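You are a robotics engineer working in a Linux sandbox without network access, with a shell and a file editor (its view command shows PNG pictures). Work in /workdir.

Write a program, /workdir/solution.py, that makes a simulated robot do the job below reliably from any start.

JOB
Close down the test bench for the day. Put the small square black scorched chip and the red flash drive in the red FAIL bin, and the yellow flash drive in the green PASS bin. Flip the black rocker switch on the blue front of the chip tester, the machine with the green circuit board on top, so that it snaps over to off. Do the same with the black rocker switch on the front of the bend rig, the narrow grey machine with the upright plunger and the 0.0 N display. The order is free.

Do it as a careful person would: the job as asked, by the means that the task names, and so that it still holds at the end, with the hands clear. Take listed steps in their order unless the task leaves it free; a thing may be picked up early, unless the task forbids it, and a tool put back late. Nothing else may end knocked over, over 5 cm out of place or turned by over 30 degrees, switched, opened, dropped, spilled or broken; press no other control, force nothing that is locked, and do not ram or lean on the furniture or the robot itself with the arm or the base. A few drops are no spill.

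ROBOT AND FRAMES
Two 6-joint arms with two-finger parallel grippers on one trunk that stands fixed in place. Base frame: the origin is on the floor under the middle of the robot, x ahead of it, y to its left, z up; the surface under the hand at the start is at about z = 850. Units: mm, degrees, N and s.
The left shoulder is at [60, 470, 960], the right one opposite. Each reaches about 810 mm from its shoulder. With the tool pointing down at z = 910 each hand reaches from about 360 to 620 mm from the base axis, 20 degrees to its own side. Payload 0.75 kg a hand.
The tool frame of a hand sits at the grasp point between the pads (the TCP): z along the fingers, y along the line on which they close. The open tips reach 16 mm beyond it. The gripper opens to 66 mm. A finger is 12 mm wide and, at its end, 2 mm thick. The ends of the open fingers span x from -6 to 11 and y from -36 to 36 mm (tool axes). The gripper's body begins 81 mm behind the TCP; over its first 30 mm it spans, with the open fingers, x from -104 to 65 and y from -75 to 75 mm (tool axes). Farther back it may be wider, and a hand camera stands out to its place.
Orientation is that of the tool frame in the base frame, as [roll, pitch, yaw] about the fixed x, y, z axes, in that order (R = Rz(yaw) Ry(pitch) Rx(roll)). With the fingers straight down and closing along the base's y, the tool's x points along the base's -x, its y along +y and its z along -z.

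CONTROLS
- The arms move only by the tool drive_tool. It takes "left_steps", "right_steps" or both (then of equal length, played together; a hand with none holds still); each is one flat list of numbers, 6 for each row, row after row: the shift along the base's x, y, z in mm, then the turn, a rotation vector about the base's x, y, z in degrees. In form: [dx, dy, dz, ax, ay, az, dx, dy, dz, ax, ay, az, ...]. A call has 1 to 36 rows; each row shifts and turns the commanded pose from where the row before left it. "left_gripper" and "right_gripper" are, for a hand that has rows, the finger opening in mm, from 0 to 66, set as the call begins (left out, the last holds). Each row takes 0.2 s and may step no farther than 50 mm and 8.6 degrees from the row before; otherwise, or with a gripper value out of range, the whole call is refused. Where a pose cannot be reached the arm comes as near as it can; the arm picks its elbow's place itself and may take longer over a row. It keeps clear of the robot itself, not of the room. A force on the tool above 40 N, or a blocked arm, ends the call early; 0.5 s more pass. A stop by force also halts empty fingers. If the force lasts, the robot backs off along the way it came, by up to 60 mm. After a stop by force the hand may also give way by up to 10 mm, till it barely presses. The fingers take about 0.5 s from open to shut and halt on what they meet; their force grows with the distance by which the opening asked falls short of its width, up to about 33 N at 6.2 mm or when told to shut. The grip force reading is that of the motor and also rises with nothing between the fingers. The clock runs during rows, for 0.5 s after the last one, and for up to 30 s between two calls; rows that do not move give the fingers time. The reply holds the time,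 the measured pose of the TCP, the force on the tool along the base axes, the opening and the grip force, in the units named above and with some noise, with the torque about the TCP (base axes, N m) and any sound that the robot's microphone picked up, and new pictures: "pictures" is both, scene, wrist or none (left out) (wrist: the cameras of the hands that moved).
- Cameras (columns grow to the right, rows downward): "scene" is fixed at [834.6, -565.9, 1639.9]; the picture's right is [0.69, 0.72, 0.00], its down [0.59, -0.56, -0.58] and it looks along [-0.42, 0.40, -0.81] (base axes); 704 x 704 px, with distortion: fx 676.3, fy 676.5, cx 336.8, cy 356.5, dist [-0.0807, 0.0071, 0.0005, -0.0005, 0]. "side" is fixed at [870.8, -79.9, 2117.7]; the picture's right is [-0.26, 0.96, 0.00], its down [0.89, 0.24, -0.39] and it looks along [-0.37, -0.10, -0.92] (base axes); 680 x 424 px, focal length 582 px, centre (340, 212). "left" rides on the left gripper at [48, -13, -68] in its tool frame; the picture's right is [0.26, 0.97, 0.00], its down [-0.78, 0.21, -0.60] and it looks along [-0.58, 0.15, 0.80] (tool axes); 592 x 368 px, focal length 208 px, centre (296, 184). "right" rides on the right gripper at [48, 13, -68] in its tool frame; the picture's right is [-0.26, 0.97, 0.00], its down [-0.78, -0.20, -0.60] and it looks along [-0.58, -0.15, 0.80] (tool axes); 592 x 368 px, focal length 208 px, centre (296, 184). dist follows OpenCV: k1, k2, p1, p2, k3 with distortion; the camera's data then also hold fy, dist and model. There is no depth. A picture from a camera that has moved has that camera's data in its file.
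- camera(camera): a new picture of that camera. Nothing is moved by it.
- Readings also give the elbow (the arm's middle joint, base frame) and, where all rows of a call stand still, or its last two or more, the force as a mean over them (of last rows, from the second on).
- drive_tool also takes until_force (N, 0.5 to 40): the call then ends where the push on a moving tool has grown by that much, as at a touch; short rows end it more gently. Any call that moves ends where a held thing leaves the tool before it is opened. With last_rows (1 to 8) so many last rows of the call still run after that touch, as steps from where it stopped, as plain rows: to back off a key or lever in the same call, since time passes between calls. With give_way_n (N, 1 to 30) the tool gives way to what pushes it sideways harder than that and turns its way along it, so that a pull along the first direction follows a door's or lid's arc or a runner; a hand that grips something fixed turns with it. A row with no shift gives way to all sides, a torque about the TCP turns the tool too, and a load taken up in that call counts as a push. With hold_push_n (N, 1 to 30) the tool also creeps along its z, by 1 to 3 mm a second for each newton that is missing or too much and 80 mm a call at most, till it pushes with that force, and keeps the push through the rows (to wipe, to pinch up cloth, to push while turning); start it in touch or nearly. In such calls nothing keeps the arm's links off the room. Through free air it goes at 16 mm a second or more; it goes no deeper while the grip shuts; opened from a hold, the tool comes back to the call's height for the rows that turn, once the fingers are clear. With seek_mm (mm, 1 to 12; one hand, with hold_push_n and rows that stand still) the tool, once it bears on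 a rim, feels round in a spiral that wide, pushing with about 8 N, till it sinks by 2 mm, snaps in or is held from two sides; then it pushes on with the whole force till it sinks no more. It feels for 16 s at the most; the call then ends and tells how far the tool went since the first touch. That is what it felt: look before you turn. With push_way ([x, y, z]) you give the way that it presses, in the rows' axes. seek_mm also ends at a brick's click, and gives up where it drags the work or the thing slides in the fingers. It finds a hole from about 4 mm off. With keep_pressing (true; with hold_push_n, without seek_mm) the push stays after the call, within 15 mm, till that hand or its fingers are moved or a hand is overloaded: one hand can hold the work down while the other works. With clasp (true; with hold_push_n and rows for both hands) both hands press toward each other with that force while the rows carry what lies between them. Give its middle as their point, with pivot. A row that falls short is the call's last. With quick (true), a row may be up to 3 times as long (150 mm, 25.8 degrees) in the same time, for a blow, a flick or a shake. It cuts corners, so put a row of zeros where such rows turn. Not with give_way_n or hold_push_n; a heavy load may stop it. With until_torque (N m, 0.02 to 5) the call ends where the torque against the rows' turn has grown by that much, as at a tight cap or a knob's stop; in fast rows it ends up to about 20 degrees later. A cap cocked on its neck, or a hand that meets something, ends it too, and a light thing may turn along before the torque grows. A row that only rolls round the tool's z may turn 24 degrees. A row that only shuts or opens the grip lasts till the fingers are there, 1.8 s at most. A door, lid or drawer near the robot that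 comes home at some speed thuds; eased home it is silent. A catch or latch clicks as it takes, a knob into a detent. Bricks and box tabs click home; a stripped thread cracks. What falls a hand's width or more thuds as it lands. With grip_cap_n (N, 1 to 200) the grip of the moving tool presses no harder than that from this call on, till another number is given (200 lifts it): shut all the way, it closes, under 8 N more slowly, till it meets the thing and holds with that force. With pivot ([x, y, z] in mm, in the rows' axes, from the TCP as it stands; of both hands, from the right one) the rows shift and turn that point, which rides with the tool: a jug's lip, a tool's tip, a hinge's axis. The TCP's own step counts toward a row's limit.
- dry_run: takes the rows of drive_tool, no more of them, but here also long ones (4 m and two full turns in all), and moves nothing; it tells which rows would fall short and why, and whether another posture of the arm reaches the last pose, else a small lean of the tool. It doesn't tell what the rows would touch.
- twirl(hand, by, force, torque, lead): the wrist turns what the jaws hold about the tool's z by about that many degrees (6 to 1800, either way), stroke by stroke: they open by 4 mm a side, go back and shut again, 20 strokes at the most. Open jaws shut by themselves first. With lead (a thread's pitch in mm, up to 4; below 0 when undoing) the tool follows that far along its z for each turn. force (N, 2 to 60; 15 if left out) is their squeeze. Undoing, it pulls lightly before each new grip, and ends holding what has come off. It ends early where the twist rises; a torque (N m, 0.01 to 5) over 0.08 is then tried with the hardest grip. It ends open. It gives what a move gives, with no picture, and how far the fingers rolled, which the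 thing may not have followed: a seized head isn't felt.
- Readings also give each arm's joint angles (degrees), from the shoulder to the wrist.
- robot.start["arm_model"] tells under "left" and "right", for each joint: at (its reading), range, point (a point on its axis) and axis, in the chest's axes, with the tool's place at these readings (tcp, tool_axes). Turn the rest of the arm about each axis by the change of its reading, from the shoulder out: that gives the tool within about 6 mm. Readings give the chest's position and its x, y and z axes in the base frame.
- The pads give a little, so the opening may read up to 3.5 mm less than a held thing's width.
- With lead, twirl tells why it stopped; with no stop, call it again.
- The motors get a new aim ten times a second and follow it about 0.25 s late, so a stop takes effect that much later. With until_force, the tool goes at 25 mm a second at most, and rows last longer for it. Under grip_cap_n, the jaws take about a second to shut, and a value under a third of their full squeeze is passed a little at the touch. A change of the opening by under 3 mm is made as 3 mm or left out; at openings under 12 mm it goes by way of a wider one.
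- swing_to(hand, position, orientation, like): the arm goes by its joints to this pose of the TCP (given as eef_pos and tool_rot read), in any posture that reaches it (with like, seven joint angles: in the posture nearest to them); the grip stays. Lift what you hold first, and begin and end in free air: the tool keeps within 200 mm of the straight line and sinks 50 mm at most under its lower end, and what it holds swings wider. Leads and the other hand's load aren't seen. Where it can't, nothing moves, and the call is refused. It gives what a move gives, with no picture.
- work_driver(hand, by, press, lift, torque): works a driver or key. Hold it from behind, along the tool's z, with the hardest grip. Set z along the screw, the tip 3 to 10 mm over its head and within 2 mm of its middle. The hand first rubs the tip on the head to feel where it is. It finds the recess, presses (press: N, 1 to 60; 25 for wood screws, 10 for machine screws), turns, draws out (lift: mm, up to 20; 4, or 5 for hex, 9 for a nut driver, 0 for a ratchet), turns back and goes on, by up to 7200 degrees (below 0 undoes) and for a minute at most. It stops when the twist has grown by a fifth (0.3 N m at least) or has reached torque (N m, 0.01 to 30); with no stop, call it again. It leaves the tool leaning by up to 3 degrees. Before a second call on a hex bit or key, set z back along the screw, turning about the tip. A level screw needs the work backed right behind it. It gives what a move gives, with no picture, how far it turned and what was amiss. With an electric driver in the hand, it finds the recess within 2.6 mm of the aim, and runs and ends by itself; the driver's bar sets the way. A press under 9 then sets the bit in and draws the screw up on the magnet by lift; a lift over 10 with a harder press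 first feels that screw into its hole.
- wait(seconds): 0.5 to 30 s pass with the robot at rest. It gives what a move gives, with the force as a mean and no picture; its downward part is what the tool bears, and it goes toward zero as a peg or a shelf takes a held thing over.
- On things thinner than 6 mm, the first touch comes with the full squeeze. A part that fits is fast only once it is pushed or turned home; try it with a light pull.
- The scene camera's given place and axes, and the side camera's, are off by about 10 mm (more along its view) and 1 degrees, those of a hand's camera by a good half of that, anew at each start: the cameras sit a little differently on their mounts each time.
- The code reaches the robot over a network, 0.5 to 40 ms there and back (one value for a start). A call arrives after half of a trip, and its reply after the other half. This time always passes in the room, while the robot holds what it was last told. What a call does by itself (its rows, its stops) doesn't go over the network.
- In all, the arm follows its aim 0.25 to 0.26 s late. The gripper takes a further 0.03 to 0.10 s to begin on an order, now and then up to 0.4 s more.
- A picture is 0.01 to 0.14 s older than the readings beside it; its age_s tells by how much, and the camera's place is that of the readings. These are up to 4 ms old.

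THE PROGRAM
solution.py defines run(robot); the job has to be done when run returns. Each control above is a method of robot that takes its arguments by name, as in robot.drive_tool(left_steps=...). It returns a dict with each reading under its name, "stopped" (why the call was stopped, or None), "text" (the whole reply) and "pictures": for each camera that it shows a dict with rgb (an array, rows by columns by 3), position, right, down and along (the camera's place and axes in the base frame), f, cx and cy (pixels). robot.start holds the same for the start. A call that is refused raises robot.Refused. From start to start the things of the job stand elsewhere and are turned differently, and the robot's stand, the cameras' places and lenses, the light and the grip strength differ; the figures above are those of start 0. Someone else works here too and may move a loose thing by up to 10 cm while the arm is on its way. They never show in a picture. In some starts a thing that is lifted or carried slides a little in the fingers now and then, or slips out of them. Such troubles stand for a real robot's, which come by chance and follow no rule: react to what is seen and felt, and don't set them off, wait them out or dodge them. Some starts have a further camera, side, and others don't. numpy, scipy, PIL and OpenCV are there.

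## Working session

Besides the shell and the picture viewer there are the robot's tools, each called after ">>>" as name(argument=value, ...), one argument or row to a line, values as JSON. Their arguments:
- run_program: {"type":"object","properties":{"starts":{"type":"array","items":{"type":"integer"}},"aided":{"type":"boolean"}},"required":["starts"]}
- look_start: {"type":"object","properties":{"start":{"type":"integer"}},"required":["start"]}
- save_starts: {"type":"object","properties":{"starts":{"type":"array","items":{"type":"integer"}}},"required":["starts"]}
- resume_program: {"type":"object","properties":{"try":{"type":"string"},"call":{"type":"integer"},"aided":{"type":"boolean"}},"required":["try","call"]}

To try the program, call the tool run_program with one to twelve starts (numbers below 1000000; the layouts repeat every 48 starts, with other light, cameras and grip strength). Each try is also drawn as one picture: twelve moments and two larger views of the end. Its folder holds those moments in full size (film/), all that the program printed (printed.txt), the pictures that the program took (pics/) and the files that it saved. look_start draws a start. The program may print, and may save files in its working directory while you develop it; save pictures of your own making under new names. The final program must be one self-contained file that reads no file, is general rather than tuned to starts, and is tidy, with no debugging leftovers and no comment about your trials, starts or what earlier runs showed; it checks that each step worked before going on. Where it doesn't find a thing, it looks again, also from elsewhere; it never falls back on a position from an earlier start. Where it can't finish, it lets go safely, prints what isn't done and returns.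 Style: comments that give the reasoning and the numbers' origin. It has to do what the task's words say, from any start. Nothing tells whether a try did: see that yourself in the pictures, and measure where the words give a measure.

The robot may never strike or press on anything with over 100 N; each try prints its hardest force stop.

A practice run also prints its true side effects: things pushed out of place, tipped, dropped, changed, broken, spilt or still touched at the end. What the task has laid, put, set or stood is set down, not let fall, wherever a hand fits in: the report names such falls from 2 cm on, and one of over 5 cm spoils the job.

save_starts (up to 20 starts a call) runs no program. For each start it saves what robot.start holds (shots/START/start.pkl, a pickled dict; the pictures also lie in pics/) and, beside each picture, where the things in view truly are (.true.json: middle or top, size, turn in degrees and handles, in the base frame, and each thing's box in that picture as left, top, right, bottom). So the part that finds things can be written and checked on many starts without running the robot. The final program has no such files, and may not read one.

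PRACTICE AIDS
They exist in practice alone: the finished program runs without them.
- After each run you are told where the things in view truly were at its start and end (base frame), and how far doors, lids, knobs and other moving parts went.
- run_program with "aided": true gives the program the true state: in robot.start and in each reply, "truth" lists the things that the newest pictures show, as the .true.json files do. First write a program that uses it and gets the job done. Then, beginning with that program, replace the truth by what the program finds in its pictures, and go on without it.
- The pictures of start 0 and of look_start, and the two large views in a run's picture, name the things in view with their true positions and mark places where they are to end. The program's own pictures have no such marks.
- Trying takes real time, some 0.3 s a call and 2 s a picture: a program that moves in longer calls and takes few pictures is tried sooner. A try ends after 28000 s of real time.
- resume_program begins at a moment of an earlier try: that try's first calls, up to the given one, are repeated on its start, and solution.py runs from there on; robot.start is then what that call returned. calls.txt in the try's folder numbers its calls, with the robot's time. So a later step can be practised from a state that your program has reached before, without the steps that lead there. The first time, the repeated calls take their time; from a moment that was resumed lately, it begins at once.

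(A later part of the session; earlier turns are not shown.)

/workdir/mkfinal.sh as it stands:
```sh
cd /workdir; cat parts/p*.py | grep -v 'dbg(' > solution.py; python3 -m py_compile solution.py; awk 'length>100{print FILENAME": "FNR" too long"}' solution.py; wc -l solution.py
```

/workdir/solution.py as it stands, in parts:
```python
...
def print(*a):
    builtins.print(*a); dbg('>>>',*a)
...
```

```bash
cd /workdir; cat parts/p5_plan.py
```

```text
# ---------------------------------------------------------------- choosing poses

TRAVEL_LEVEL = BENCH + 80.0  # the bins' rims, the 2 cm that an arm may sag, and 1 cm to spare
ENOUGH_ROOM = 6.0  # about twice what the calibrated hand is off


def lines(*corners):
    """Points at most 1 cm apart along a chain of corners, so that no bin wall fits between."""
    corners = np.array(corners, float)
    return np.vstack([np.linspace(a, b, int(np.linalg.norm(b - a) / 10) + 2)
                      for a, b in zip(corners, corners[1:])])


def rectangle(x0, x1, y, z):
    return lines((x0, -y, z), (x1, -y, z), (x1, y, z), (x0, y, z), (x0, -y, z))


FINGER = np.vstack([lines((-27, 6, -49), (-3, 1, 16), (8, 1, 16), (29, 6, -49)),
                    lines((-24, 30, -55), (-22, 35, -42), (-17, 23, -31), (-3, 3, 16),
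                          (8, 3, 16), (17, 23, -31), (22, 35, -42), (24, 30, -55))])
# Within the given outline of the body: the finger rails, the block on the outer side, the hand
# camera on its stalk on the inner side, and the back of the wrist.
BODY = np.vstack([rectangle(-35, 35, 75, -81), rectangle(-104, 65, 23, -81),
                  rectangle(-104, 65, 23, -135), rectangle(40, 56, 24, -62),
                  rectangle(40, 65, 24, -75), rectangle(-30, 30, 30, -HAND - 30)])


def within_reach(side, pose):
    """Whether the joints get there with room to correct, and with the wrist clearly bent.

    A straight wrist lines up both roll joints, and the hand then strays from its path.
    """
    if not 200 < stretch(side, pose) < STRETCHED - 6:
        return False
    q = inverse(side, pose)
    return q[1] < 68 and 15 < q[4] < 120 and abs(q[5]) < 150


def raised(side, pose, height):
    """A pose lifted by `height`, mostly back along the fingers, which keeps their aim in view,
    and drawn in as far as it takes not to stretch the arm more."""
    fingers = pose[1][:, 2]
    inward = -rot_z(bearing(pose[0] - HAND * fingers - SHOULDER[side]))[:, 0]
    p = pose[0] + height * (0.3 * UP + 0.7 * fingers / min(fingers[2], -0.5))
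    for _ in range(60):
        if stretch(side, (p, pose[1])) <= max(stretch(side, pose), STRETCHED - 20):
            break
        p = p + 2 * inward
    return p, pose[1]


def between(a, b, share):
    """A pose on the straight line between two with the same orientation."""
    return a[0] + share * (b[0] - a[0]), a[1]


NO_LOAD = np.zeros((0, 3))


def half_size(kind):
    """Half the length and width of a thing; a drive's plug may be at either end."""
    return np.array(kind.size[:2]) / 2 + [12 * (kind in DRIVES), 0]


@dataclass
class Room:
    """What a hand has to keep off: loose things, the machines' fronts and the bench."""
    things: list
    panels: list
    litter: float = 8.0  # tweezers and boards lie about, up to this high

    def clearance(self, pose, opening, load=NO_LOAD):
        """Least distance from the hand, and the points `load` that it holds, to any of them."""
        cloud = np.vstack([BODY, *on_fingers(FINGER, opening), load]) @ pose[1].T + pose[0]
        gaps = [cloud[:len(BODY), 2] - BENCH - self.litter]
        for thing in self.things:
            aside = np.max(np.abs(in_frame_of(thing, cloud)) - half_size(thing.kind), axis=1)
            if thing.kind in BINS:
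                aside = np.abs(aside + 1.5) - 1.5  # hollow, with 3 mm walls
            above = cloud[:, 2] - thing.floor - thing.kind.size[2]
            # What lies in a bin may be touched, if the alternative is to graze the bin's wall.
            gaps.append(np.hypot(np.maximum(aside, 0), np.maximum(above, 0))
                        + 10 * (thing.floor == BIN_FLOOR))
        for panel in self.panels:
            # The tester's dial stands out by 22 mm; all that is higher is set back.
            ahead = (panel.place - cloud) @ rot_z(panel.yaw)[:, 0]
            gaps.append(ahead - np.where(cloud[:, 2] < BENCH + 90, 22, 0))
        return min(gap.min() for gap in gaps)


@dataclass
class Plan:
    """A pose down at the work, and the one at travel level from which it is reached."""
    cost: float
    pose: tuple
    above: tuple
    opening: float

    def gap(self, room, load=NO_LOAD):
        """The tightest place on the way down; one that is too tight ends the search."""
        gap = np.inf
        for share in (0, 0.25, 0.5, 0.75):
            if gap > ENOUGH_ROOM / 2:
                pose = between(self.pose, self.above, share)
                gap = min(gap, room.clearance(pose, self.opening, load))
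        return gap


def best_plan(side, room, hands, spots, load=NO_LOAD):
    """The cheapest pair of a hand (cost, orientation, opening) and a spot (cost, x, y, z) that
    fits, with the fingertips over the spot and the lowest point at its height; or None.

    A stretched arm is hard to steer, and a tight fit leaves nothing for errors: both cost extra.
    """
    spots, choices = np.array(spots), []
    for cost, R, opening in hands:
        fingers = on_fingers(FINGER, opening).reshape(-1, 3)
        # A leaning finger stands on one corner of its end, and that is where it grips.
        tips = R @ (TIP + [4 * np.clip(-4 * R[2, 0], -1, 1), 0, 0])
        places = spots[:, 1:] - [tips[0], tips[1], np.min(np.vstack([fingers, load]) @ R[2])]
        far = np.linalg.norm(places - HAND * R[:, 2] - SHOULDER[side], axis=1)
        costs = cost + spots[:, 0] + 0.8 * np.maximum(far - 565, 0)
        choices += [(c, p, R, opening) for c, p, d in zip(costs, places, far) if d < STRETCHED - 6]
    best = None
    for cost, p, R, opening in sorted(choices, key=lambda choice: choice[0])[:4000]:
        if best and cost >= best.cost:
            break
        if room.clearance((p, R), opening, load) < ENOUGH_ROOM or not within_reach(side, (p, R)):
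            continue
        low = p[2] + np.min(np.vstack([TIP, load]) @ R[2])
        plan = Plan(cost, (p, R), raised(side, (p, R), TRAVEL_LEVEL - low), opening)
        gap = plan.gap(room, load)
        plan.cost += 4 * max(18 - gap, 0) + abs(inverse(side, plan.pose)[5]) / 12
        if gap > ENOUGH_ROOM and within_reach(side, plan.above):
            best = plan if best is None or plan.cost < best.cost else best
    return best


def clutter(thing, yaw, opening):
    """Share of the bench beside a thing, where the fingertips come down, that is not bare."""
    if thing.view is None or thing.floor != BENCH:
        return 0.0
    strip = level_grid((-9, thing.kind.size[1] / 2 + 5), (9.1, opening / 2 + 8), 2.0, 0.0)
    strips = np.array([strip, strip * [1, -1, 1]]) @ rot_z(yaw).T
    return 1 - mat_share(thing.view, strips + np.r_[thing.place, BENCH])


def plan_grasp(side, room, thing, leans=range(-30, 51, 5), skews=(0, -12, 12, -24, 24)):
    """Pinch a thing across its width, with both fingertips down on what it lies on.

    The hand may lean about the line on which the fingers close. Last resorts for reach and room
    are to meet the thing askew, which the fingers straighten out, and, for the thicker drives,
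    to lean a little sideways.
    """
    hands = []
    turns = range(0, 360, 90 if thing.kind is CHIP else 180)
    sideways = (0,) if thing.kind is CHIP else (0, -7, 7)
    for quarter, skew, spare in product(turns, skews, (24, 12)):
        yaw, opening = thing.yaw + quarter + skew, thing.kind.size[1] + spare + abs(skew) / 3
        cost = 2 * abs(skew) + 2 * (24 - spare) + 150 * clutter(thing, yaw, opening)
        for lean, roll in product(leans, sideways):
            R = turn(roll * rot_z(yaw)[:, 0]) @ tool_turn(yaw, lean)
            hands.append((cost + lean ** 2 / 30 + 3 * abs(roll), R, opening))
    return best_plan(side, room, hands, [(0, *thing.place, thing.floor)])


def ways_out(room, thing):
    """Shifts that give a thing more room, the best first: in a bin to its middle, and on the
    bench over bare mat, away from the other things and rather toward the robot."""
    for other in room.things:
        if other.kind in BINS and beyond_outline(other, thing.place) < 0:
            return [other.place + x * rot_z(other.yaw)[:2, 0] - thing.place for x in (0, 25, -25)]
    outline = rectangle(*half_size(thing.kind)[[0, 0, 1]] * [-1, 1, 1], 0) @ rot_z(thing.yaw).T
    choices = []
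    for way, length in product(range(0, 360, 30), (35, 60)):
        shift = length * rot_z(way)[:2, 0]
        path = [outline + np.r_[thing.place + share * shift, BENCH] for share in (0, 0.3, 0.6, 1)]
        gaps = [min([beyond_outline(other, points).min() for other in room.things], default=40)
                for points in path]
        if min(gaps[1:]) >= min(gaps[0], 3) and mat_share(thing.view, path[-1]) > 0.7:
            littered = 1 - mat_share(thing.view, path[-1] + 1.5 * outline)
            cost = max(40 - gaps[-1], 0) + 60 * littered + shift[0] / 6 + length / 5
            choices.append((cost, *shift))
    return [np.array(choice[1:]) for choice in sorted(choices)[:4]]


def plan_slide(side, room, thing, shift):
    """Stand the shut fingertips on a thing, with room for them before and after the shift.

    The hand leans the way it is going, off the wall that the thing lies at. The pose is 1 cm
    high, as a drive may stand on its side; the rest is felt.
    """
    way, shoulder = bearing(shift), bearing(thing.place - SHOULDER[side][:2])
    hands = [(lean + abs(off) / 10, tool_turn(shoulder + yaw, -lean, way + off), 0) for
             yaw, lean, off in product(range(-90, 91, 15), (0, 8, 16, 24), (0, -45, 45))]
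    spots = [(2 * ahead, *(thing.place + ahead * rot_z(way)[:2, 0]),
              thing.floor + thing.kind.size[2] + 10 * (thing.kind is not CHIP)) for ahead in (0, 6)]
    after = [replace(other, place=other.place - shift) for other in room.things]
    return best_plan(side, Room(room.things + after, room.panels), hands, spots)


@dataclass
class Load:
    """A thing in the hand: its outline, and the way that was up, both in the tool frame."""
    kind: Kind
    outline: np.ndarray
    up: np.ndarray
    width: float

    @classmethod
    def of(cls, thing, pose):
        x, y = half_size(thing.kind)
        flat = rectangle(-x, x, y, 0) @ rot_z(bearing(pose[1][:, 1]) + 90).T
        outline = (flat + np.r_[thing.place, thing.floor] - pose[0]) @ pose[1]
        return cls(thing.kind, outline, UP @ pose[1], thing.kind.size[1])

    def height(self, pose):
        """How high over the bench its lowest point is at this pose."""
        return pose[0][2] + np.min(self.outline @ pose[1][2]) - BENCH

    def lying(self, pose, floor):
        """Where the thing is to be expected when it is let go at this pose."""
        middle = pose[0] + pose[1] @ (self.outline.min(0) + self.outline.max(0)) / 2
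        return Found(self.kind, middle[:2], bearing(pose[1][:, 1]) + 90, 0.0, floor)


def plan_release(side, room, spots, load):
    """Set a load down, about level, on one of the spots, with room to open the fingers.

    It is let go 3 mm short: rubber fingertips that bear on a light bin drag it as they open.
    The chip, which sits 1 cm up the fingers as it is, is let go only 1 mm short.
    """
    toward = bearing(np.array(spots[0][1:]) - SHOULDER[side])
    hands = []
    for yaw, lean, roll in product(range(-90, 91, 15), range(0, 46, 5), (0, -15, 15)):
        R = turn(roll * rot_z(toward + yaw)[:, 0]) @ tool_turn(toward + yaw, lean)
        tilt = np.degrees(np.arccos(min(R[2] @ load.up, 1)))
        if tilt < 32:
            hands.append((lean / 3 + tilt ** 2 / 15, R, load.width + 9))
    short = 1 if load.kind is CHIP else 3
    return best_plan(side, room, hands, np.add(spots, [0, 0, 0, short]), load.outline)


def plan_topple(side, room, places, load):
    """Hold the chip 10 degrees past upright (at 6 it topples onto its other face), as low over
    one of the places as the hand camera allows, so that it does not tumble on."""
    toward = bearing(places[0] - SHOULDER[side][:2])
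    turns = [tool_turn(toward + yaw, lean)
             for yaw, lean in product(range(-135, 136, 15), range(60, 69))]
    hands = [(0, R, load.width + 15) for R in turns if R[2] @ load.up < np.cos(np.radians(100))]
    spots = [(6 * height + np.linalg.norm(place - places[0]) / 10, *place, BENCH + height)
             for place, height in product(places, range(2, 17, 2))]
    return best_plan(side, room, hands, spots, load.outline)


def spots_in(box, kind, origin):
    """Places in a bin for a thing that comes from `origin`, the middle preferred. The chip leaves
    that free for the drive and, as the likeliest to slip, takes the shortest way over the bin."""
    middle, spots = 36 if kind is CHIP else 0, []
    for x, y in product(range(-60, 61, 12), (0, -14, 14, -28, 28)):
        place = box.place + rot_z(box.yaw)[:2, :2] @ [x, y]
        cost = abs(abs(x) - middle) / (1 if abs(x) < middle else 6) + abs(y) / 3
        if kind is CHIP:
            way = np.linspace(place, origin, int(np.linalg.norm(origin - place)) + 2)
            cost += max(np.sum(beyond_outline(box, way) < 0) - 40, 0) / 2
        spots.append((cost, *place, BIN_FLOOR))
    return sorted(spots)


def viewpoint(side, room, target, height=300.0, yaw=0.0, lean=0.0, toward=0.0, aim=17.0, aside=0.0):
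    """A pose whose camera is `height` over the bench and looks at `target`; or None.

    As the camera sees them, the fingertips lie 28 degrees off the tool's z; `aim` is that angle
    for the target, and `aside` puts it to one side. Yaw and the way of the lean count from the
    arm's own direction. For far targets the hand stays back and leans out more.
    """
    way = bearing(target - SHOULDER[side])
    for more in range(0, 61, 5):
        R = rot_z(way) @ rot_y(-more) @ tool_turn(yaw, lean, toward)
        ray = R @ turn([aside, 0, 0]) @ rot_y(-aim)[:, 2]
        if ray[2] < -0.25:
            pose = target + ray * (BENCH + height - target[2]) / ray[2] - R @ [48, 0, -68], R
            if (within_reach(side, pose) and stretch(side, pose) < 570
                    and inverse(side, pose)[4] > 25 and room.clearance(pose, OPEN) > 30):
                return pose
    return None


NOSE = np.array([-3.0, 0.0, 16.0])  # the edge of the shut fingertips that leads in a push
PRESS_HEIGHT = 10.0  # above the pivot: the rocker's upper half, 15 mm high, is its off side
APPROACH = ((110, 60), (75, 35), (48, 16), (30, 5), (18, 0))  # the nose's way in: back, and up


@dataclass
class Press:
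    """How the hand stands to a rocker: its greatest lean, and its turn off the arm's line."""
    side: str
    lean: float
    swing: float
    cost: float = 0.0

    def way(self, panel):
        return rot_z(bearing(panel.place - SHOULDER[self.side]) + self.swing)[:, 0]

    def nose(self, panel, back, up):
        """At the very end of its reach, the arm aims 5 mm toward the rocker's nearer edge."""
        away, along = panel.place - SHOULDER[self.side], rot_z(panel.yaw)[:, 1]
        aside = np.interp(np.hypot(*away[:2]), (785, 800), (0, 5)) * np.sign(away @ along)
        return panel.place - aside * along - back * self.way(panel) + (PRESS_HEIGHT + up) * UP

    def pose(self, panel, back, up):
        """The hand is as level as a clearly bent wrist allows, so it lies flatter as the arm
        reaches out. Near full stretch, the shoulder's stop at 70 degrees leaves less bend."""
        nose = self.nose(panel, back, up)
        bend = np.interp(np.hypot(*(nose - SHOULDER[self.side])[:2]), (760, 785, 803), (24, 15, 7))
        for lean in np.arange(self.lean, 20, -0.5):
            R = tool_turn(bearing(self.way(panel)), lean)
            if inverse(self.side, (nose - R @ NOSE, R))[4] >= bend:
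                break
        return nose - R @ NOSE, R


def plan_press(side, things, panel):
    """The way to a rocker that keeps the hand camera, which hangs underneath, off the bins."""
    plans = []
    for lean, swing in product((74, 55, 51, 48, 45), (0, -10, 10, -20, 20)):
        plan = Press(side, lean, swing)
        poses = [plan.pose(panel, *stage) for stage in APPROACH + ((3, 0),)]
        gap = min(Room(things, []).clearance(pose, 0) for pose in poses)
        plan.cost = (abs(swing) / 2 + (74 - lean) / 10 + 4 * max(15 - gap, 0)
                     + np.interp(stretch(side, poses[-1]), (560, 602, 606, 700), (0, 20, 99, 999)))
        plans.append(plan)
    return min(plans, key=lambda plan: plan.cost)
```

```bash
cd /workdir; sh mkfinal.sh; python3 - <<'EOF'
import ast,re,collections
src=open('solution.py').read(); t=ast.parse(src)
words=collections.Counter()
for n in ast.walk(t):
    if isinstance(n,ast.Name) and isinstance(n.ctx,ast.Load): words[n.id]+=1
    if isinstance(n,ast.Attribute) and isinstance(n.ctx,ast.Load): words[n.attr]+=1
for n in ast.walk(t):
    if isinstance(n,(ast.FunctionDef,ast.ClassDef)) and not words[n.name]: print('def',n.name)
    if isinstance(n,ast.Name) and isinstance(n.ctx,ast.Store) and not words[n.id] and n.id!='_': print('name',n.id,n.lineno)
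    if isinstance(n,ast.Attribute) and isinstance(n.ctx,ast.Store) and not words[n.attr]: print('attr',n.attr,n.lineno)
    if isinstance(n,ast.alias) and not words[n.asname or n.name]: print('import',n.name)
    if isinstance(n,ast.FunctionDef):
        used={m.id for m in ast.walk(n) if isinstance(m,ast.Name) and isinstance(m.ctx,ast.Load)}
        for a in n.args.args:
            if a.arg not in used and a.arg not in('self','cls'): print('arg',n.name,a.arg)
        for m in ast.walk(n):
            if isinstance(m,ast.Name) and isinstance(m.ctx,ast.Store) and m.id not in used and m.id!='_': print('local',n.name,m.id)
EOF
grep -n -i -E 'trial|start [0-9]|earlier run|debug|truth|pickle|open\(' solution.py; cat parts/p2_calib.py; sh mk.sh
```

```text
1819 solution.py
def run
def __init__
def __init__
def __init__


# ---------------------------------------------------------------- self-calibration

def fit_mount(readings, mount):
    """Where the camera truly sits on the hand, from the outline of the fingers.

    All readings have one opening, so the fingers stay dark in every picture while the room
    behind them changes: a bright percentile of the stack leaves a clean silhouette.
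    """
    lens, opening = readings[0].picture, readings[0].opening
    green = np.percentile([r.picture["rgb"][..., 1] for r in readings], 75, axis=0)
    light = blur(np.log(green + 20).astype(np.float32), 0.7)
    spans = [np.linspace(0.06, 1, 14), np.linspace(0.25, 0.75, 4), np.linspace(0.08, 1, 10)]

    def edge_points(ahead):
        points = [a + (s + ahead) * (b - a) for (a, b), span in zip(FINGER_EDGES, spans)
                  for s in span]
        return on_fingers(np.array(points), opening).reshape(-1, 3)

    points = edge_points(0)
    way = pixels(edge_points(0.01), mount, lens) - pixels(points, mount, lens)
    outward = way[:, ::-1] * [-1, 1] / np.linalg.norm(way, axis=1)[:, None]
    outward[:len(points) // 2] *= -1  # the mirrored finger

    # The mount is off by about 5 mm: try every shift within three times that.
    shifts = np.array(list(product(np.arange(-15, 15.1, 1.25), repeat=3)))
    uv = pixels(points - shifts[:, None], mount, lens)
    soft = blur(light, 1.3)
    inner, outer = lookup(soft, uv - 3 * outward), lookup(soft, uv + 3 * outward)
    rise = np.where((inner > 0) & (outer > 0), np.clip(outer - inner, -0.4, 0.4), 0)
    change = np.r_[shifts[rise.mean(1).argmax()], 0, 0, 0]

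    for reach in (6, 4, 3):
        uv = pixels(points, nudged(mount, change), lens)
        across = np.arange(-reach, reach + 0.1, 0.25)
        line = uv[:, None] + across[:, None] * outward[:, None]
        inner = lookup(light, line - 0.75 * outward[:, None])
        outer = lookup(light, line + 0.75 * outward[:, None])
        rise = np.where((inner > 0) & (outer > 0), outer - inner, 0)
        edge, good = line[np.arange(len(uv)), rise.argmax(1)], rise.max(1) > 0.12

        def misfit(x):
            off = ((pixels(points, nudged(mount, x), lens) - edge) * outward).sum(1)
            return np.r_[off[good] / 0.5, x / [6, 6, 6, 0.4, 0.4, 0.4]]

        change = least_squares(misfit, change, loss="cauchy").x
    fitting = np.sum(np.abs(misfit(change)[:-6]) < 2)
    return nudged(mount, change) if fitting > 0.6 * len(points) else None


PATCH = 16  # cells from the middle of a compared patch to its edge


def print_map(view, grid):
    """The bench as it looks, and where it is seen well enough for sharp detail to be compared."""
    image, shown = view.sample(view.rgb, grid)
    usable = (shown & (view.grain(grid) < 3.0)).astype(np.uint8)
    return blur(image, 1.0), cv2.erode(usable, np.ones((2 * PATCH + 1,) * 2), borderValue=0)


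def mottle_map(view, grid):
    """The faint mottling of the bare mat: finer than shadows and glare, coarser than the noise."""
    light, shown = view.sample(view.shades.mean(2), grid)
    bare = (view.sample(view.classes["mat"], grid)[0] > 0.7) & shown & (view.grain(grid) < 3.0)
    bare = cv2.erode(bare.astype(np.float32), np.ones((7, 7)))
    fine, coarse = (blur(light * bare, s) / np.maximum(blur(bare, s), 1e-3) for s in (1.0, 4.0))
    usable = cv2.blur(bare, (2 * PATCH + 1,) * 2, borderType=cv2.BORDER_CONSTANT) > 0.6
    return np.clip(fine - coarse, -0.015, 0.015) * bare, usable.astype(np.uint8)


# What there is to compare: its map, cell size, height, least correlation, fewest matches in two
# pictures, and their scatter in mm. Boards, 2 mm thick, give the best matches where they lie.
TEXTURES = ((print_map, 1.0, BENCH + 2.3, 0.8, 12, 0.7), (mottle_map, 2.0, BENCH, 0.45, 6, 1.5))


def find_patches(first, second, mask, reach, least, fewest):
    """Rows of (row, column in one map, row, column in another) that show the same spot."""
    mask = cv2.copyMakeBorder(mask[PATCH:-PATCH, PATCH:-PATCH], *[PATCH] * 4, cv2.BORDER_CONSTANT)
    grey = first.mean(2) if first.ndim == 3 else first
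    corners = cv2.goodFeaturesToTrack(grey, 50, 0.01, 14, blockSize=9, mask=mask)
    pairs = []
    for col, row in [] if corners is None else corners[:, 0].astype(int):
        patch = first[row - PATCH:row + PATCH + 1, col - PATCH:col + PATCH + 1]
        top, left = max(row - PATCH - reach, 0), max(col - PATCH - reach, 0)
        window = second[top:row + PATCH + reach + 1, left:col + PATCH + reach + 1]
        score = cv2.matchTemplate(window, patch, cv2.TM_CCOEFF_NORMED)
        i, j = np.unravel_index(score.argmax(), score.shape)
        if score[i, j] > least and 0 < i < score.shape[0] - 1 and 0 < j < score.shape[1] - 1:
            fine = [0.5 * (lo - hi) / min(lo - 2 * mid + hi, -1e-6)  # top of a parabola
                    for lo, mid, hi in (score[i - 1:i + 2, j], score[i, j - 1:j + 2])]
            pairs.append([row, col, top + PATCH + i + fine[0], left + PATCH + j + fine[1]])
    if len(pairs) < fewest:
        return None
    # Tall things, shadows and the boards' repeating pattern do not follow one common warp.
    pairs = np.array(pairs)
    warp, agree = cv2.estimateAffine2D(pairs[:, :2].copy(), pairs[:, 2:].copy(),
                                       ransacReprojThreshold=2.0)
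    return pairs[agree[:, 0] > 0] if warp is not None and agree.sum() >= fewest else None


def match_bench(views, centre, reach):
    """Camera rays to the same spots: (two views, their rays, the spots' height, their scatter).

    Each picture is unwarped onto the bench; a patch of one is then found again in another
    within `reach` mm, whatever the two camera poses were.
    """
    matches = []
    for unwarp, step, level, least, fewest, scatter in TEXTURES:
        grid = level_grid(centre - [260, 380], centre + [200, 380], step, level)
        maps = [unwarp(view, grid) for view in views]
        for a, b in combinations(range(len(views)), 2):
            (first, usable_a), (second, usable_b) = maps[a], maps[b]
            pairs = find_patches(first, second, usable_a & usable_b, int(reach / step), least,
                                 fewest)
            if pairs is not None:
                rays = [(grid[0, 0] + step * np.c_[cells, np.zeros(len(cells))] - view.camera[0])
                        @ view.camera[1]
                        for view, cells in ((views[a], pairs[:, :2]), (views[b], pairs[:, 2:]))]
                matches.append(((a, b), rays, level, scatter))
    return matches


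def fit_joint_errors(readings, mount, centre):
    """Constant errors of the six joints that make all pictures of the bench agree.

    Returns them with the number of matched spots that fit. The job puts the errors at a few
    degrees, mostly in the light wrist; each picture may also be off by a little play of its own.
    The waist's error stays unknown: it turns all that this arm sees and does alike.
    """
    spread = np.r_[0.01, 0.7, 1, 3, 2.5, 2.5, np.tile([0.7] * 3 + [0.15] * 3, len(readings))]
    x, fitting = np.zeros(len(spread)), 0
    views = [hand_view(reading, x[:6], mount) for reading in readings]

    def gaps(x):
        cameras = [nudged(mounted(reading.true_pose(x[:6]), mount), play)
                   for reading, play in zip(readings, x[6:].reshape(-1, 6))]
        result = []
        for pair, both_rays, level, scatter in matches:
            spots = []
            for (origin, R), rays in zip([cameras[i] for i in pair], both_rays):
                rays = rays @ R.T
                spots.append(origin + rays * (level - origin[2]) / rays[:, 2:])
            result.append((spots[0] - spots[1])[:, :2] / scatter)
        return np.vstack(result)

    for reach in (40, 16, 8):
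        for view, reading in zip(views, readings):
            view.camera = mounted(reading.true_pose(x[:6]), mount)
        matches = match_bench(views, centre, reach)
        if not matches:
            break
        for slack in (reach / 2, reach / 4, reach / 8):  # false matches count less and less
            weight = 1 / np.hypot(1, np.linalg.norm(gaps(x), axis=1, keepdims=True) / slack)
            x = least_squares(lambda x: np.r_[(weight * gaps(x)).ravel(), x / spread], x,
                              x_scale=spread, max_nfev=3).x
        fitting = int(np.sum(np.linalg.norm(gaps(x), axis=1) < 2))
    return x[:6], fitting
```

>>> run_program(
  starts=[80,81,82,83,84,85,86,87,96,97,98,99],
)

```text
start 80: the program ran to its end; ended at 319 s after 191 calls; force stops 1, the hardest at 40 N; side effects: none; picture: runs/037_start80/film.png
truly, at the start (base frame, mm): chip tester power switch middle [726.0, -151.0, 888.0], turned to 7.0 degrees (shut -7.0, open 7.0); bend rig power switch middle [709.0, -383.0, 883.0], turned to 7.0 degrees (shut -7.0, open 7.0); flash drive middle [329.0, -40.0, 855.0], turned -176.0 degrees; fail bin middle [419.0, -276.0, 875.0], turned 86.0 degrees; flash drive middle [491.0, -149.0, 855.0], turned 91.0 degrees; pass bin middle [321.0, 94.0, 875.0], turned -99.0 degrees; scorched chip middle [573.0, -218.0, 852.0], turned -99.0 degrees; test bench drives drawer middle [362.0, -102.0, 667.0], slid to 0.0 (shut 0.0, open 380.0); test board middle [557.0, -336.0, 852.0], turned -91.0 degrees; chip tester test dial middle [728.0, -40.0, 894.0], turned to -30.0 degrees (shut -30.0, open 30.0); flash module middle [526.0, -480.0, 851.0], turned -89.0 degrees; chip tester start button middle [731.0, -107.0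, 899.0], slid to -0.0 (shut 0.0, open 2.0); log book middle [681.0, 227.0, 874.0], turned -92.0 degrees; log book middle [680.0, 227.0, 858.0], turned -92.0 degrees; flash module middle [582.0, -479.0, 851.0], turned -100.0 degrees; plastic tweezers middle [707.0, -197.0, 854.0], turned -86.0 degrees
truly, at the end (base frame, mm): chip tester power switch middle [726.0, -151.0, 888.0], turned to -7.0 degrees (shut -7.0, open 7.0); bend rig power switch middle [709.0, -383.0, 883.0], turned to -7.0 degrees (shut -7.0, open 7.0); flash drive middle [420.0, -281.0, 861.0], turned 176.0 degrees; fail bin middle [417.0, -275.0, 875.0], turned 86.0 degrees; flash drive middle [323.0, 103.0, 858.0], turned 77.0 degrees; pass bin middle [321.0, 94.0, 875.0], turned -99.0 degrees; scorched chip middle [429.0, -271.0, 855.0], turned -18.0 degrees; flash module middle [526.0, -480.0, 851.0], turned -89.0 degrees; memory card middle [524.0, -580.0, 852.0], turned -84.0 degrees; flash module middle [582.0, -479.0, 851.0], turned -100.0 degrees; test board middle [557.0, -336.0, 852.0], turned -91.0 degrees; cleanroom wiper middle [520.0, -695.0, 853.0], its own corners [[467.0, -640.0, 851.0], [465.0, -646.0, 851.0], [469.0, -648.0, 852.0], [477.0, -644.0, 854.0]], 30% lying open; memory module middle [650.0, -509.0, 852.0], turned -92.0 degrees; test board middle [661.0, -349.0, 852.0], turned -98.0 degrees; desiccator door middle [724.0, -671.0, 1114.0], turned to 0.0 degrees (shut 0.0, open 105.0); bend rig zero button middle [714.0, -342.0, 894.0], slid to -0.0 (shut 0.0, open 2.0)
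truly, parts that move: chip tester power switch turns from -7 (shut) to 7 (open) degrees: 7 at the start, -7 to 7 on the way, -7 at the end; bend rig power switch turns from -7 (shut) to 7 (open) degrees: 7 at the start, -7 to 7 on the way, -7 at the end; test bench drives drawer slides from 0 (shut) to 380 (open) mm: 0 at the start, 0 to 0 on the way, 0 at the end; chip tester test dial turns from -30 (shut) to 30 (open) degrees: -30 at the start, -30 to -30 on the way, -30 at the end; chip tester start button slides from 0 (shut) to 2 (open) mm: -0 at the start, -0 to -0 on the way, -0 at the end; bend rig zero button slides from 0 (shut) to 2 (open) mm: -0 at the start, -0 to -0 on the way, -0 at the end; desiccator door turns from 0 (shut) to 105 (open) degrees: 0 at the start, 0 to 0 on the way, 0 at the end; bend rig ram slides from 0 (shut) to 20 (open) mm: -0 at the start, -0 to -0 on the way, -0 at the end
Setback: the scorched chip seems to have moved.
The bench is closed down.

start 81: the program ran to its end; ended at 302 s after 177 calls; force stops 0; side effects: none; picture: runs/037_start81/film.png
truly, at the start (base frame, mm): chip tester power switch middle [788.0, -185.0, 888.0], turned to 7.0 degrees (shut -7.0, open 7.0); bend rig power switch middle [759.0, -417.0, 883.0], turned to 7.0 degrees (shut -7.0, open 7.0); flash drive middle [301.0, -240.0, 855.0], turned 82.0 degrees; fail bin middle [353.0, -491.0, 875.0], turned 102.0 degrees; flash drive middle [589.0, -166.0, 855.0], turned -121.0 degrees; pass bin middle [390.0, 106.0, 875.0], turned -16.0 degrees; scorched chip middle [573.0, -234.0, 852.0], turned -60.0 degrees; test board middle [565.0, -357.0, 852.0], turned -94.0 degrees; flash module middle [528.0, -499.0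, 851.0], turned -92.0 degrees; test bench drives drawer middle [427.0, -119.0, 667.0], slid to 0.0 (shut 0.0, open 380.0); flash module middle [583.0, -500.0, 851.0], turned -103.0 degrees; memory card middle [521.0, -599.0, 852.0], turned -87.0 degrees; test board middle [669.0, -375.0, 852.0], turned -101.0 degrees
truly, at the end (base frame, mm): chip tester power switch middle [788.0, -185.0, 888.0], turned to -6.9 degrees (shut -7.0, open 7.0); bend rig power switch middle [759.0, -417.0, 883.0], turned to -7.0 degrees (shut -7.0, open 7.0); flash drive middle [342.0, -498.0, 858.0], turned -79.0 degrees; fail bin middle [353.0, -492.0, 875.0], turned 102.0 degrees; flash drive middle [408.0, 87.0, 858.0], turned -82.0 degrees; pass bin middle [390.0, 106.0, 875.0], turned -16.0 degrees; scorched chip middle [388.0, -485.0, 855.0], turned -166.0 degrees; flash module middle [528.0, -499.0, 851.0], turned -92.0 degrees; memory card middle [521.0, -599.0, 852.0], turned -87.0 degrees; flash module middle [583.0, -500.0, 851.0], turned -103.0 degrees; test board middle [565.0, -357.0, 852.0], turned -94.0 degrees; memory module middle [649.0, -534.0, 852.0], turned -95.0 degrees; cleanroom wiper middle [555.0, -719.0, 853.0], its own corners [[505.0, -662.0, 851.0], [503.0, -667.0, 851.0], [507.0, -669.0, 852.0], [514.0, -666.0, 854.0]], 30% lying open; test board middle [669.0, -375.0, 852.0], turned -101.0 degrees
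truly, parts that move: chip tester power switch turns from -7 (shut) to 7 (open) degrees: 7 at the start, -6.9 to 7 on the way, -6.9 at the end; bend rig power switch turns from -7 (shut) to 7 (open) degrees: 7 at the start, -7 to 7 on the way, -7 at the end; test bench drives drawer slides from 0 (shut) to 380 (open) mm: 0 at the start, 0 to 0 on the way, 0 at the end; bend rig zero button slides from 0 (shut) to 2 (open) mm: -0 at the start, -0 to -0 on the way, -0 at the end; bend rig ram slides from 0 (shut) to 20 (open) mm: -0 at the start, -0 to -0 on the way, -0 at the end; chip tester start button slides from 0 (shut) to 2 (open) mm: -0 at the start, -0 to -0 on the way, -0 at the end; chip tester test dial turns from -30 (shut) to 30 (open) degrees: -30 at the start, -30 to -30 on the way, -30 at the end; desiccator door turns from 0 (shut) to 105 (open) degrees: 0 at the start, 0 to 0 on the way, 0 at the end
Setback: the place for the yellow flash drive has changed.
The bench is closed down.

start 82: the program ran to its end; ended at 282 s after 178 calls; force stops 0; side effects: none; picture: runs/037_start82/film.png
truly, at the start (base frame, mm): chip tester power switch middle [724.0, -153.0, 888.0], turned to 7.0 degrees (shut -7.0, open 7.0); bend rig power switch middle [719.0, -386.0, 883.0], turned to 7.0 degrees (shut -7.0, open 7.0); flash drive middle [306.0, -130.0, 855.0], turned 166.0 degrees; fail bin middle [428.0, -432.0, 875.0], turned -174.0 degrees; flash drive middle [380.0, -171.0, 855.0], turned -135.0 degrees; pass bin middle [327.0, 30.0, 875.0], turned -115.0 degrees; scorched chip middle [560.0, -228.0, 852.0], turned -42.0 degrees; flash module middle [539.0, -492.0, 851.0], turned -86.0 degrees; test board middle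 [562.0, -347.0, 852.0], turned -88.0 degrees; flash module middle [594.0, -488.0, 851.0], turned -97.0 degrees; memory card middle [542.0, -592.0, 852.0], turned -81.0 degrees; test board middle [667.0, -354.0, 852.0], turned -95.0 degrees; memory module middle [664.0, -514.0, 852.0], turned -89.0 degrees; bend rig zero button middle [722.0, -344.0, 894.0], slid to -0.0 (shut 0.0, open 2.0); test bench drives drawer middle [358.0, -123.0, 667.0], slid to 0.0 (shut 0.0, open 380.0); cleanroom wiper middle [547.0, -707.0, 853.0], its own corners [[491.0, -656.0, 851.0], [489.0, -661.0, 851.0], [494.0, -663.0, 852.0], [501.0, -659.0, 854.0]], 30% lying open
truly, at the end (base frame, mm): chip tester power switch middle [724.0, -153.0, 888.0], turned to -7.0 degrees (shut -7.0, open 7.0); bend rig power switch middle [719.0, -386.0, 883.0], turned to -7.0 degrees (shut -7.0, open 7.0); flash drive middle [431.0, -445.0, 858.0], turned 98.0 degrees; fail bin middle [425.0, -433.0, 875.0], turned -173.0 degrees; flash drive middle [324.0, 25.0, 858.0], turned -116.0 degrees; pass bin middle [327.0, 30.0, 875.0], turned -115.0 degrees; scorched chip middle [424.0, -397.0, 855.0], turned -93.0 degrees; flash module middle [539.0, -492.0, 851.0], turned -86.0 degrees; memory card middle [542.0, -592.0, 852.0], turned -81.0 degrees; test board middle [562.0, -347.0, 852.0], turned -88.0 degrees; flash module middle [594.0, -488.0, 851.0], turned -97.0 degrees; cleanroom wiper middle [547.0, -707.0, 853.0], its own corners [[491.0, -656.0, 851.0], [489.0, -661.0, 851.0], [494.0, -663.0, 852.0], [501.0, -659.0, 854.0]], 30% lying open; memory module middle [664.0, -514.0, 852.0], turned -89.0 degrees; test board middle [667.0, -354.0, 852.0], turned -95.0 degrees; log book middle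 [659.0, 222.0, 874.0], turned -89.0 degrees; bend rig zero button middle [722.0, -344.0, 894.0], slid to -0.0 (shut 0.0, open 2.0)
truly, parts that move: chip tester power switch turns from -7 (shut) to 7 (open) degrees: 7 at the start, -7 to 7 on the way, -7 at the end; bend rig power switch turns from -7 (shut) to 7 (open) degrees: 7 at the start, -7 to 7 on the way, -7 at the end; bend rig zero button slides from 0 (shut) to 2 (open) mm: -0 at the start, -0 to -0 on the way, -0 at the end; test bench drives drawer slides from 0 (shut) to 380 (open) mm: 0 at the start, 0 to 0 on the way, 0 at the end; bend rig ram slides from 0 (shut) to 20 (open) mm: -0 at the start, -0 to -0 on the way, -0 at the end; chip tester start button slides from 0 (shut) to 2 (open) mm: -0 at the start, -0 to -0 on the way, -0 at the end; chip tester test dial turns from -30 (shut) to 30 (open) degrees: -30 at the start, -30 to -30 on the way, -30 at the end; desiccator door turns from 0 (shut) to 105 (open) degrees: 0 at the start, 0 to 0 on the way, 0 at the end
Setback: the red flash drive seems to have moved.
Setback: the right hand had no room to take the red flash drive.
The bench is closed down.

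start 83: the program ran to its end; ended at 281 s after 191 calls; force stops 2, the hardest at 40 N; side effects: none; picture: runs/037_start83/film.png
truly, at the start (base frame, mm): chip tester power switch middle [731.0, 420.0, 888.0], turned to 7.0 degrees (shut -7.0, open 7.0); bend rig power switch middle [753.0, 188.0, 883.0], turned to 7.0 degrees (shut -7.0, open 7.0); flash drive middle [474.0, 241.0, 855.0], turned 158.0 degrees; fail bin middle [418.0, 99.0, 875.0], turned -65.0 degrees; flash drive middle [408.0, 304.0, 855.0], turned 75.0 degrees; pass bin middle [327.0, 458.0, 875.0], turned 148.0 degrees; scorched chip middle [587.0, 336.0, 852.0], turned -9.0 degrees; flash module middle [559.0, 46.0, 851.0], turned -80.0 degrees; memory card middle [573.0, -53.0, 852.0], turned -75.0 degrees; flash module middle [613.0, 56.0, 851.0], turned -91.0 degrees; test board middle [565.0, 192.0, 852.0], turned -82.0 degrees; cleanroom wiper middle [619.0, -152.0, 853.0], its own corners [[558.0, -107.0, 851.0], [557.0, -112.0, 851.0], [562.0, -113.0, 852.0], [568.0, -109.0, 854.0]], 30% lying open; memory module middle [685.0, 38.0, 852.0], turned -83.0 degrees; test bench drives drawer middle [365.0, 407.0, 667.0], slid to 0.0 (shut 0.0, open 380.0)
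truly, at the end (base frame, mm): chip tester power switch middle [731.0, 420.0, 888.0], turned to -7.0 degrees (shut -7.0, open 7.0); bend rig power switch middle [753.0, 188.0, 883.0], turned to -7.0 degrees (shut -7.0, open 7.0); flash drive middle [401.0, 100.0, 858.0], turned 119.0 degrees; fail bin middle [415.0, 98.0, 875.0], turned -65.0 degrees; flash drive middle [322.0, 462.0, 858.0], turned 148.0 degrees; pass bin middle [327.0, 458.0, 875.0], turned 148.0 degrees; scorched chip middle [438.0, 116.0, 855.0], turned -55.0 degrees; solid-state drive middle [639.0, -429.0, 855.0], turned 4.0 degrees; solid-state drive middle [649.0, -533.0, 855.0], turned 5.0 degrees; solid-state drive middle [629.0, -324.0, 855.0], turned 7.0 degrees; test bench drives drawer middle [365.0, 407.0, 667.0], slid to 0.0 (shut 0.0, open 380.0); antistatic foam pad middle [660.0, -640.0, 863.0]; test board middle [565.0, 192.0, 852.0], turned -82.0 degrees; chip tester test dial middle [715.0, 529.0, 894.0], turned to -30.0 degrees (shut -30.0, open 30.0); drive copier mode dial middle [737.0, -493.0, 891.0], turned to -60.0 degrees (shut -60.0, open 60.0); chip tester start button middle [729.0, 463.0, 899.0], slid to -0.0 (shut 0.0, open 2.0)
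truly, parts that move: chip tester power switch turns from -7 (shut) to 7 (open) degrees: 7 at the start, -7 to 7 on the way, -7 at the end; bend rig power switch turns from -7 (shut) to 7 (open) degrees: 7 at the start, -7 to 7 on the way, -7 at the end; test bench drives drawer slides from 0 (shut) to 380 (open) mm: 0 at the start, 0 to 0 on the way, 0 at the end; chip tester test dial turns from -30 (shut) to 30 (open) degrees: -30 at the start, -30 to -30 on the way, -30 at the end; chip tester start button slides from 0 (shut) to 2 (open) mm: -0 at the start, -0 to -0 on the way, -0 at the end; bend rig zero button slides from 0 (shut) to 2 (open) mm: -0 at the start, -0 to -0 on the way, -0 at the end; bend rig ram slides from 0 (shut) to 20 (open) mm: -0 at the start, -0 to -0 on the way, -0 at the end; chip tester socket lid turns from 0 (shut) to 105 (open) degrees: -0 at the start, -0 to -0 on the way, -0 at the end
Setback: the red flash drive seems to have moved.
The bench is closed down.

start 84: the program ran to its end; ended at 249 s after 160 calls; force stops 0; side effects: none; picture: runs/037_start84/film.png
truly, at the start (base frame, mm): chip tester power switch middle [709.0, 427.0, 888.0], turned to 7.0 degrees (shut -7.0, open 7.0); bend rig power switch middle [730.0, 195.0, 883.0], turned to 7.0 degrees (shut -7.0, open 7.0); flash drive middle [468.0, 269.0, 855.0], turned 82.0 degrees; fail bin middle [370.0, 104.0, 875.0], turned -130.0 degrees; flash drive middle [487.0, 368.0, 855.0], turned 163.0 degrees; pass bin middle [448.0, 524.0, 875.0], turned -27.0 degrees; scorched chip middle [565.0, 327.0, 852.0], turned 59.0 degrees; solid-state drive middle [613.0, -408.0, 855.0], turned 4.0 degrees; solid-state drive middle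 [622.0, -512.0, 855.0], turned 5.0 degrees; solid-state drive middle [603.0, -303.0, 855.0], turned 7.0 degrees; test board middle [541.0, 213.0, 852.0], turned -82.0 degrees; antistatic foam pad middle [633.0, -632.0, 863.0]; drive copier mode dial middle [711.0, -486.0, 891.0], turned to -60.0 degrees (shut -60.0, open 60.0); drive copier start button middle [725.0, -550.0, 896.0], slid to -0.0 (shut 0.0, open 2.0); drive copier stop button middle [729.0, -591.0, 896.0], slid to -0.0 (shut 0.0, open 2.0); solvent dispenser middle [711.0, -278.0, 894.0], turned -85.0 degrees
truly, at the end (base frame, mm): chip tester power switch middle [709.0, 427.0, 888.0], turned to -7.0 degrees (shut -7.0, open 7.0); bend rig power switch middle [730.0, 195.0, 883.0], turned to -6.9 degrees (shut -7.0, open 7.0); flash drive middle [365.0, 97.0, 858.0], turned -156.0 degrees; fail bin middle [373.0, 102.0, 875.0], turned -130.0 degrees; flash drive middle [444.0, 530.0, 858.0], turned 128.0 degrees; pass bin middle [448.0, 524.0, 875.0], turned -27.0 degrees; scorched chip middle [346.0, 129.0, 855.0], turned -36.0 degrees; solid-state drive middle [613.0, -408.0, 855.0], turned 4.0 degrees; solid-state drive middle [622.0, -512.0, 855.0], turned 5.0 degrees; solid-state drive middle [603.0, -303.0, 855.0], turned 7.0 degrees; antistatic foam pad middle [633.0, -632.0, 863.0]; test board middle [541.0, 213.0, 852.0], turned -82.0 degrees; chip tester test dial middle [693.0, 536.0, 894.0], turned to -30.0 degrees (shut -30.0, open 30.0); chip tester start button middle [707.0, 471.0, 899.0], slid to -0.0 (shut 0.0, open 2.0); plastic tweezers middle [667.0, 375.0, 854.0], turned -77.0 degrees; drive copier mode dial middle [711.0, -486.0, 891.0], turned to -60.0 degrees (shut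 -60.0, open 60.0)
truly, parts that move: chip tester power switch turns from -7 (shut) to 7 (open) degrees: 7 at the start, -7 to 7 on the way, -7 at the end; bend rig power switch turns from -7 (shut) to 7 (open) degrees: 7 at the start, -6.9 to 7 on the way, -6.9 at the end; drive copier mode dial turns from -60 (shut) to 60 (open) degrees: -60 at the start, -60 to -60 on the way, -60 at the end; drive copier start button slides from 0 (shut) to 2 (open) mm: -0 at the start, -0 to -0 on the way, -0 at the end; drive copier stop button slides from 0 (shut) to 2 (open) mm: -0 at the start, -0 to -0 on the way, -0 at the end; chip tester test dial turns from -30 (shut) to 30 (open) degrees: -30 at the start, -30 to -30 on the way, -30 at the end; chip tester start button slides from 0 (shut) to 2 (open) mm: -0 at the start, -0 to -0 on the way, -0 at the end; bend rig zero button slides from 0 (shut) to 2 (open) mm: -0 at the start, -0 to -0 on the way, -0 at the end
Setback: the yellow flash drive seems to have moved.
The bench is closed down.

start 85: the program ran to its end; ended at 251 s after 160 calls; force stops 0; side effects: none; picture: runs/037_start85/film.png
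truly, at the start (base frame, mm): chip tester power switch middle [738.0, -150.0, 888.0], turned to 7.0 degrees (shut -7.0, open 7.0); bend rig power switch middle [756.0, -382.0, 883.0], turned to 7.0 degrees (shut -7.0, open 7.0); flash drive middle [364.0, -297.0, 855.0], turned 136.0 degrees; fail bin middle [365.0, -466.0, 875.0], turned -75.0 degrees; flash drive middle [428.0, -163.0, 855.0], turned 143.0 degrees; pass bin middle [343.0, 17.0, 875.0], turned -62.0 degrees; scorched chip middle [582.0, -245.0, 852.0], turned -54.0 degrees; test bench drives drawer middle [371.0, -157.0, 667.0], slid to 0.0 (shut 0.0, open 380.0); test board middle [550.0, -363.0, 852.0], turned -82.0 degrees; flash module middle [542.0, -509.0, 851.0], turned -80.0 degrees; log book middle [636.0, 217.0, 874.0], turned -84.0 degrees; log book middle [635.0, 217.0, 858.0], turned -83.0 degrees; chip tester test dial middle [723.0, -40.0, 894.0], turned to -30.0 degrees (shut -30.0, open 30.0)
truly, at the end (base frame, mm): chip tester power switch middle [738.0, -150.0, 888.0], turned to -7.0 degrees (shut -7.0, open 7.0); bend rig power switch middle [756.0, -382.0, 883.0], turned to -7.0 degrees (shut -7.0, open 7.0); flash drive middle [359.0, -456.0, 858.0], turned 106.0 degrees; fail bin middle [361.0, -466.0, 875.0], turned -74.0 degrees; flash drive middle [335.0, 6.0, 858.0], turned -74.0 degrees; pass bin middle [343.0, 17.0, 875.0], turned -62.0 degrees; scorched chip middle [393.0, -440.0, 855.0], turned -143.0 degrees; flash module middle [542.0, -509.0, 851.0], turned -80.0 degrees; test board middle [550.0, -363.0, 852.0], turned -82.0 degrees; flash module middle [596.0, -500.0, 851.0], turned -91.0 degrees; memory card middle [555.0, -608.0, 852.0], turned -75.0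 degrees; test board middle [655.0, -360.0, 852.0], turned -89.0 degrees; memory module middle [668.0, -519.0, 852.0], turned -83.0 degrees; log book middle [636.0, 217.0, 874.0], turned -84.0 degrees; cleanroom wiper middle [617.0, -719.0, 853.0], its own corners [[556.0, -673.0, 851.0], [555.0, -679.0, 851.0], [560.0, -680.0, 852.0], [566.0, -676.0, 854.0]], 30% lying open; log book middle [635.0, 217.0, 858.0], turned -83.0 degrees
truly, parts that move: chip tester power switch turns from -7 (shut) to 7 (open) degrees: 7 at the start, -7 to 7 on the way, -7 at the end; bend rig power switch turns from -7 (shut) to 7 (open) degrees: 7 at the start, -7 to 7 on the way, -7 at the end; test bench drives drawer slides from 0 (shut) to 380 (open) mm: 0 at the start, 0 to 0 on the way, 0 at the end; chip tester test dial turns from -30 (shut) to 30 (open) degrees: -30 at the start, -30 to -30 on the way, -30 at the end; bend rig zero button slides from 0 (shut) to 2 (open) mm: -0 at the start, -0 to -0 on the way, -0 at the end; bend rig ram slides from 0 (shut) to 20 (open) mm: -0 at the start, -0 to -0 on the way, -0 at the end; chip tester start button slides from 0 (shut) to 2 (open) mm: -0 at the start, -0 to -0 on the way, -0 at the end; test bench modules drawer slides from 0 (shut) to 380 (open) mm: 0 at the start, 0 to 0 on the way, 0 at the end
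The bench is closed down.

start 86: the program ran to its end; ended at 295 s after 174 calls; force stops 2, the hardest at 40 N; side effects: none; picture: runs/037_start86/film.png
truly, at the start (base frame, mm): chip tester power switch middle [704.0, 84.0, 888.0], turned to 7.0 degrees (shut -7.0, open 7.0); bend rig power switch middle [705.0, -149.0, 883.0], turned to 7.0 degrees (shut -7.0, open 7.0); flash drive middle [315.0, 109.0, 855.0], turned 106.0 degrees; fail bin middle [318.0, -240.0, 875.0], turned -148.0 degrees; flash drive middle [437.0, 156.0, 855.0], turned 20.0 degrees; pass bin middle [317.0, 307.0, 875.0], turned 32.0 degrees; scorched chip middle [499.0, 27.0, 852.0], turned 82.0 degrees; test board middle [504.0, -115.0, 852.0], turned -87.0 degrees; flash module middle [484.0, -260.0, 851.0], turned -85.0 degrees; test bench drives drawer middle [338.0, 105.0, 667.0], slid to 0.0 (shut 0.0, open 380.0); flash module middle [539.0, -254.0, 851.0], turned -96.0 degrees; plastic tweezers middle [643.0, 36.0, 854.0], turned -82.0 degrees; chip tester test dial middle [698.0, 194.0, 894.0], turned to -30.0 degrees (shut -30.0, open 30.0); chip tester start button middle [706.0, 127.0, 899.0], slid to -0.0 (shut 0.0, open 2.0); memory card middle [490.0, -360.0, 852.0], turned -80.0 degrees; test board middle [609.0, -119.0, 852.0], turned -94.0 degrees
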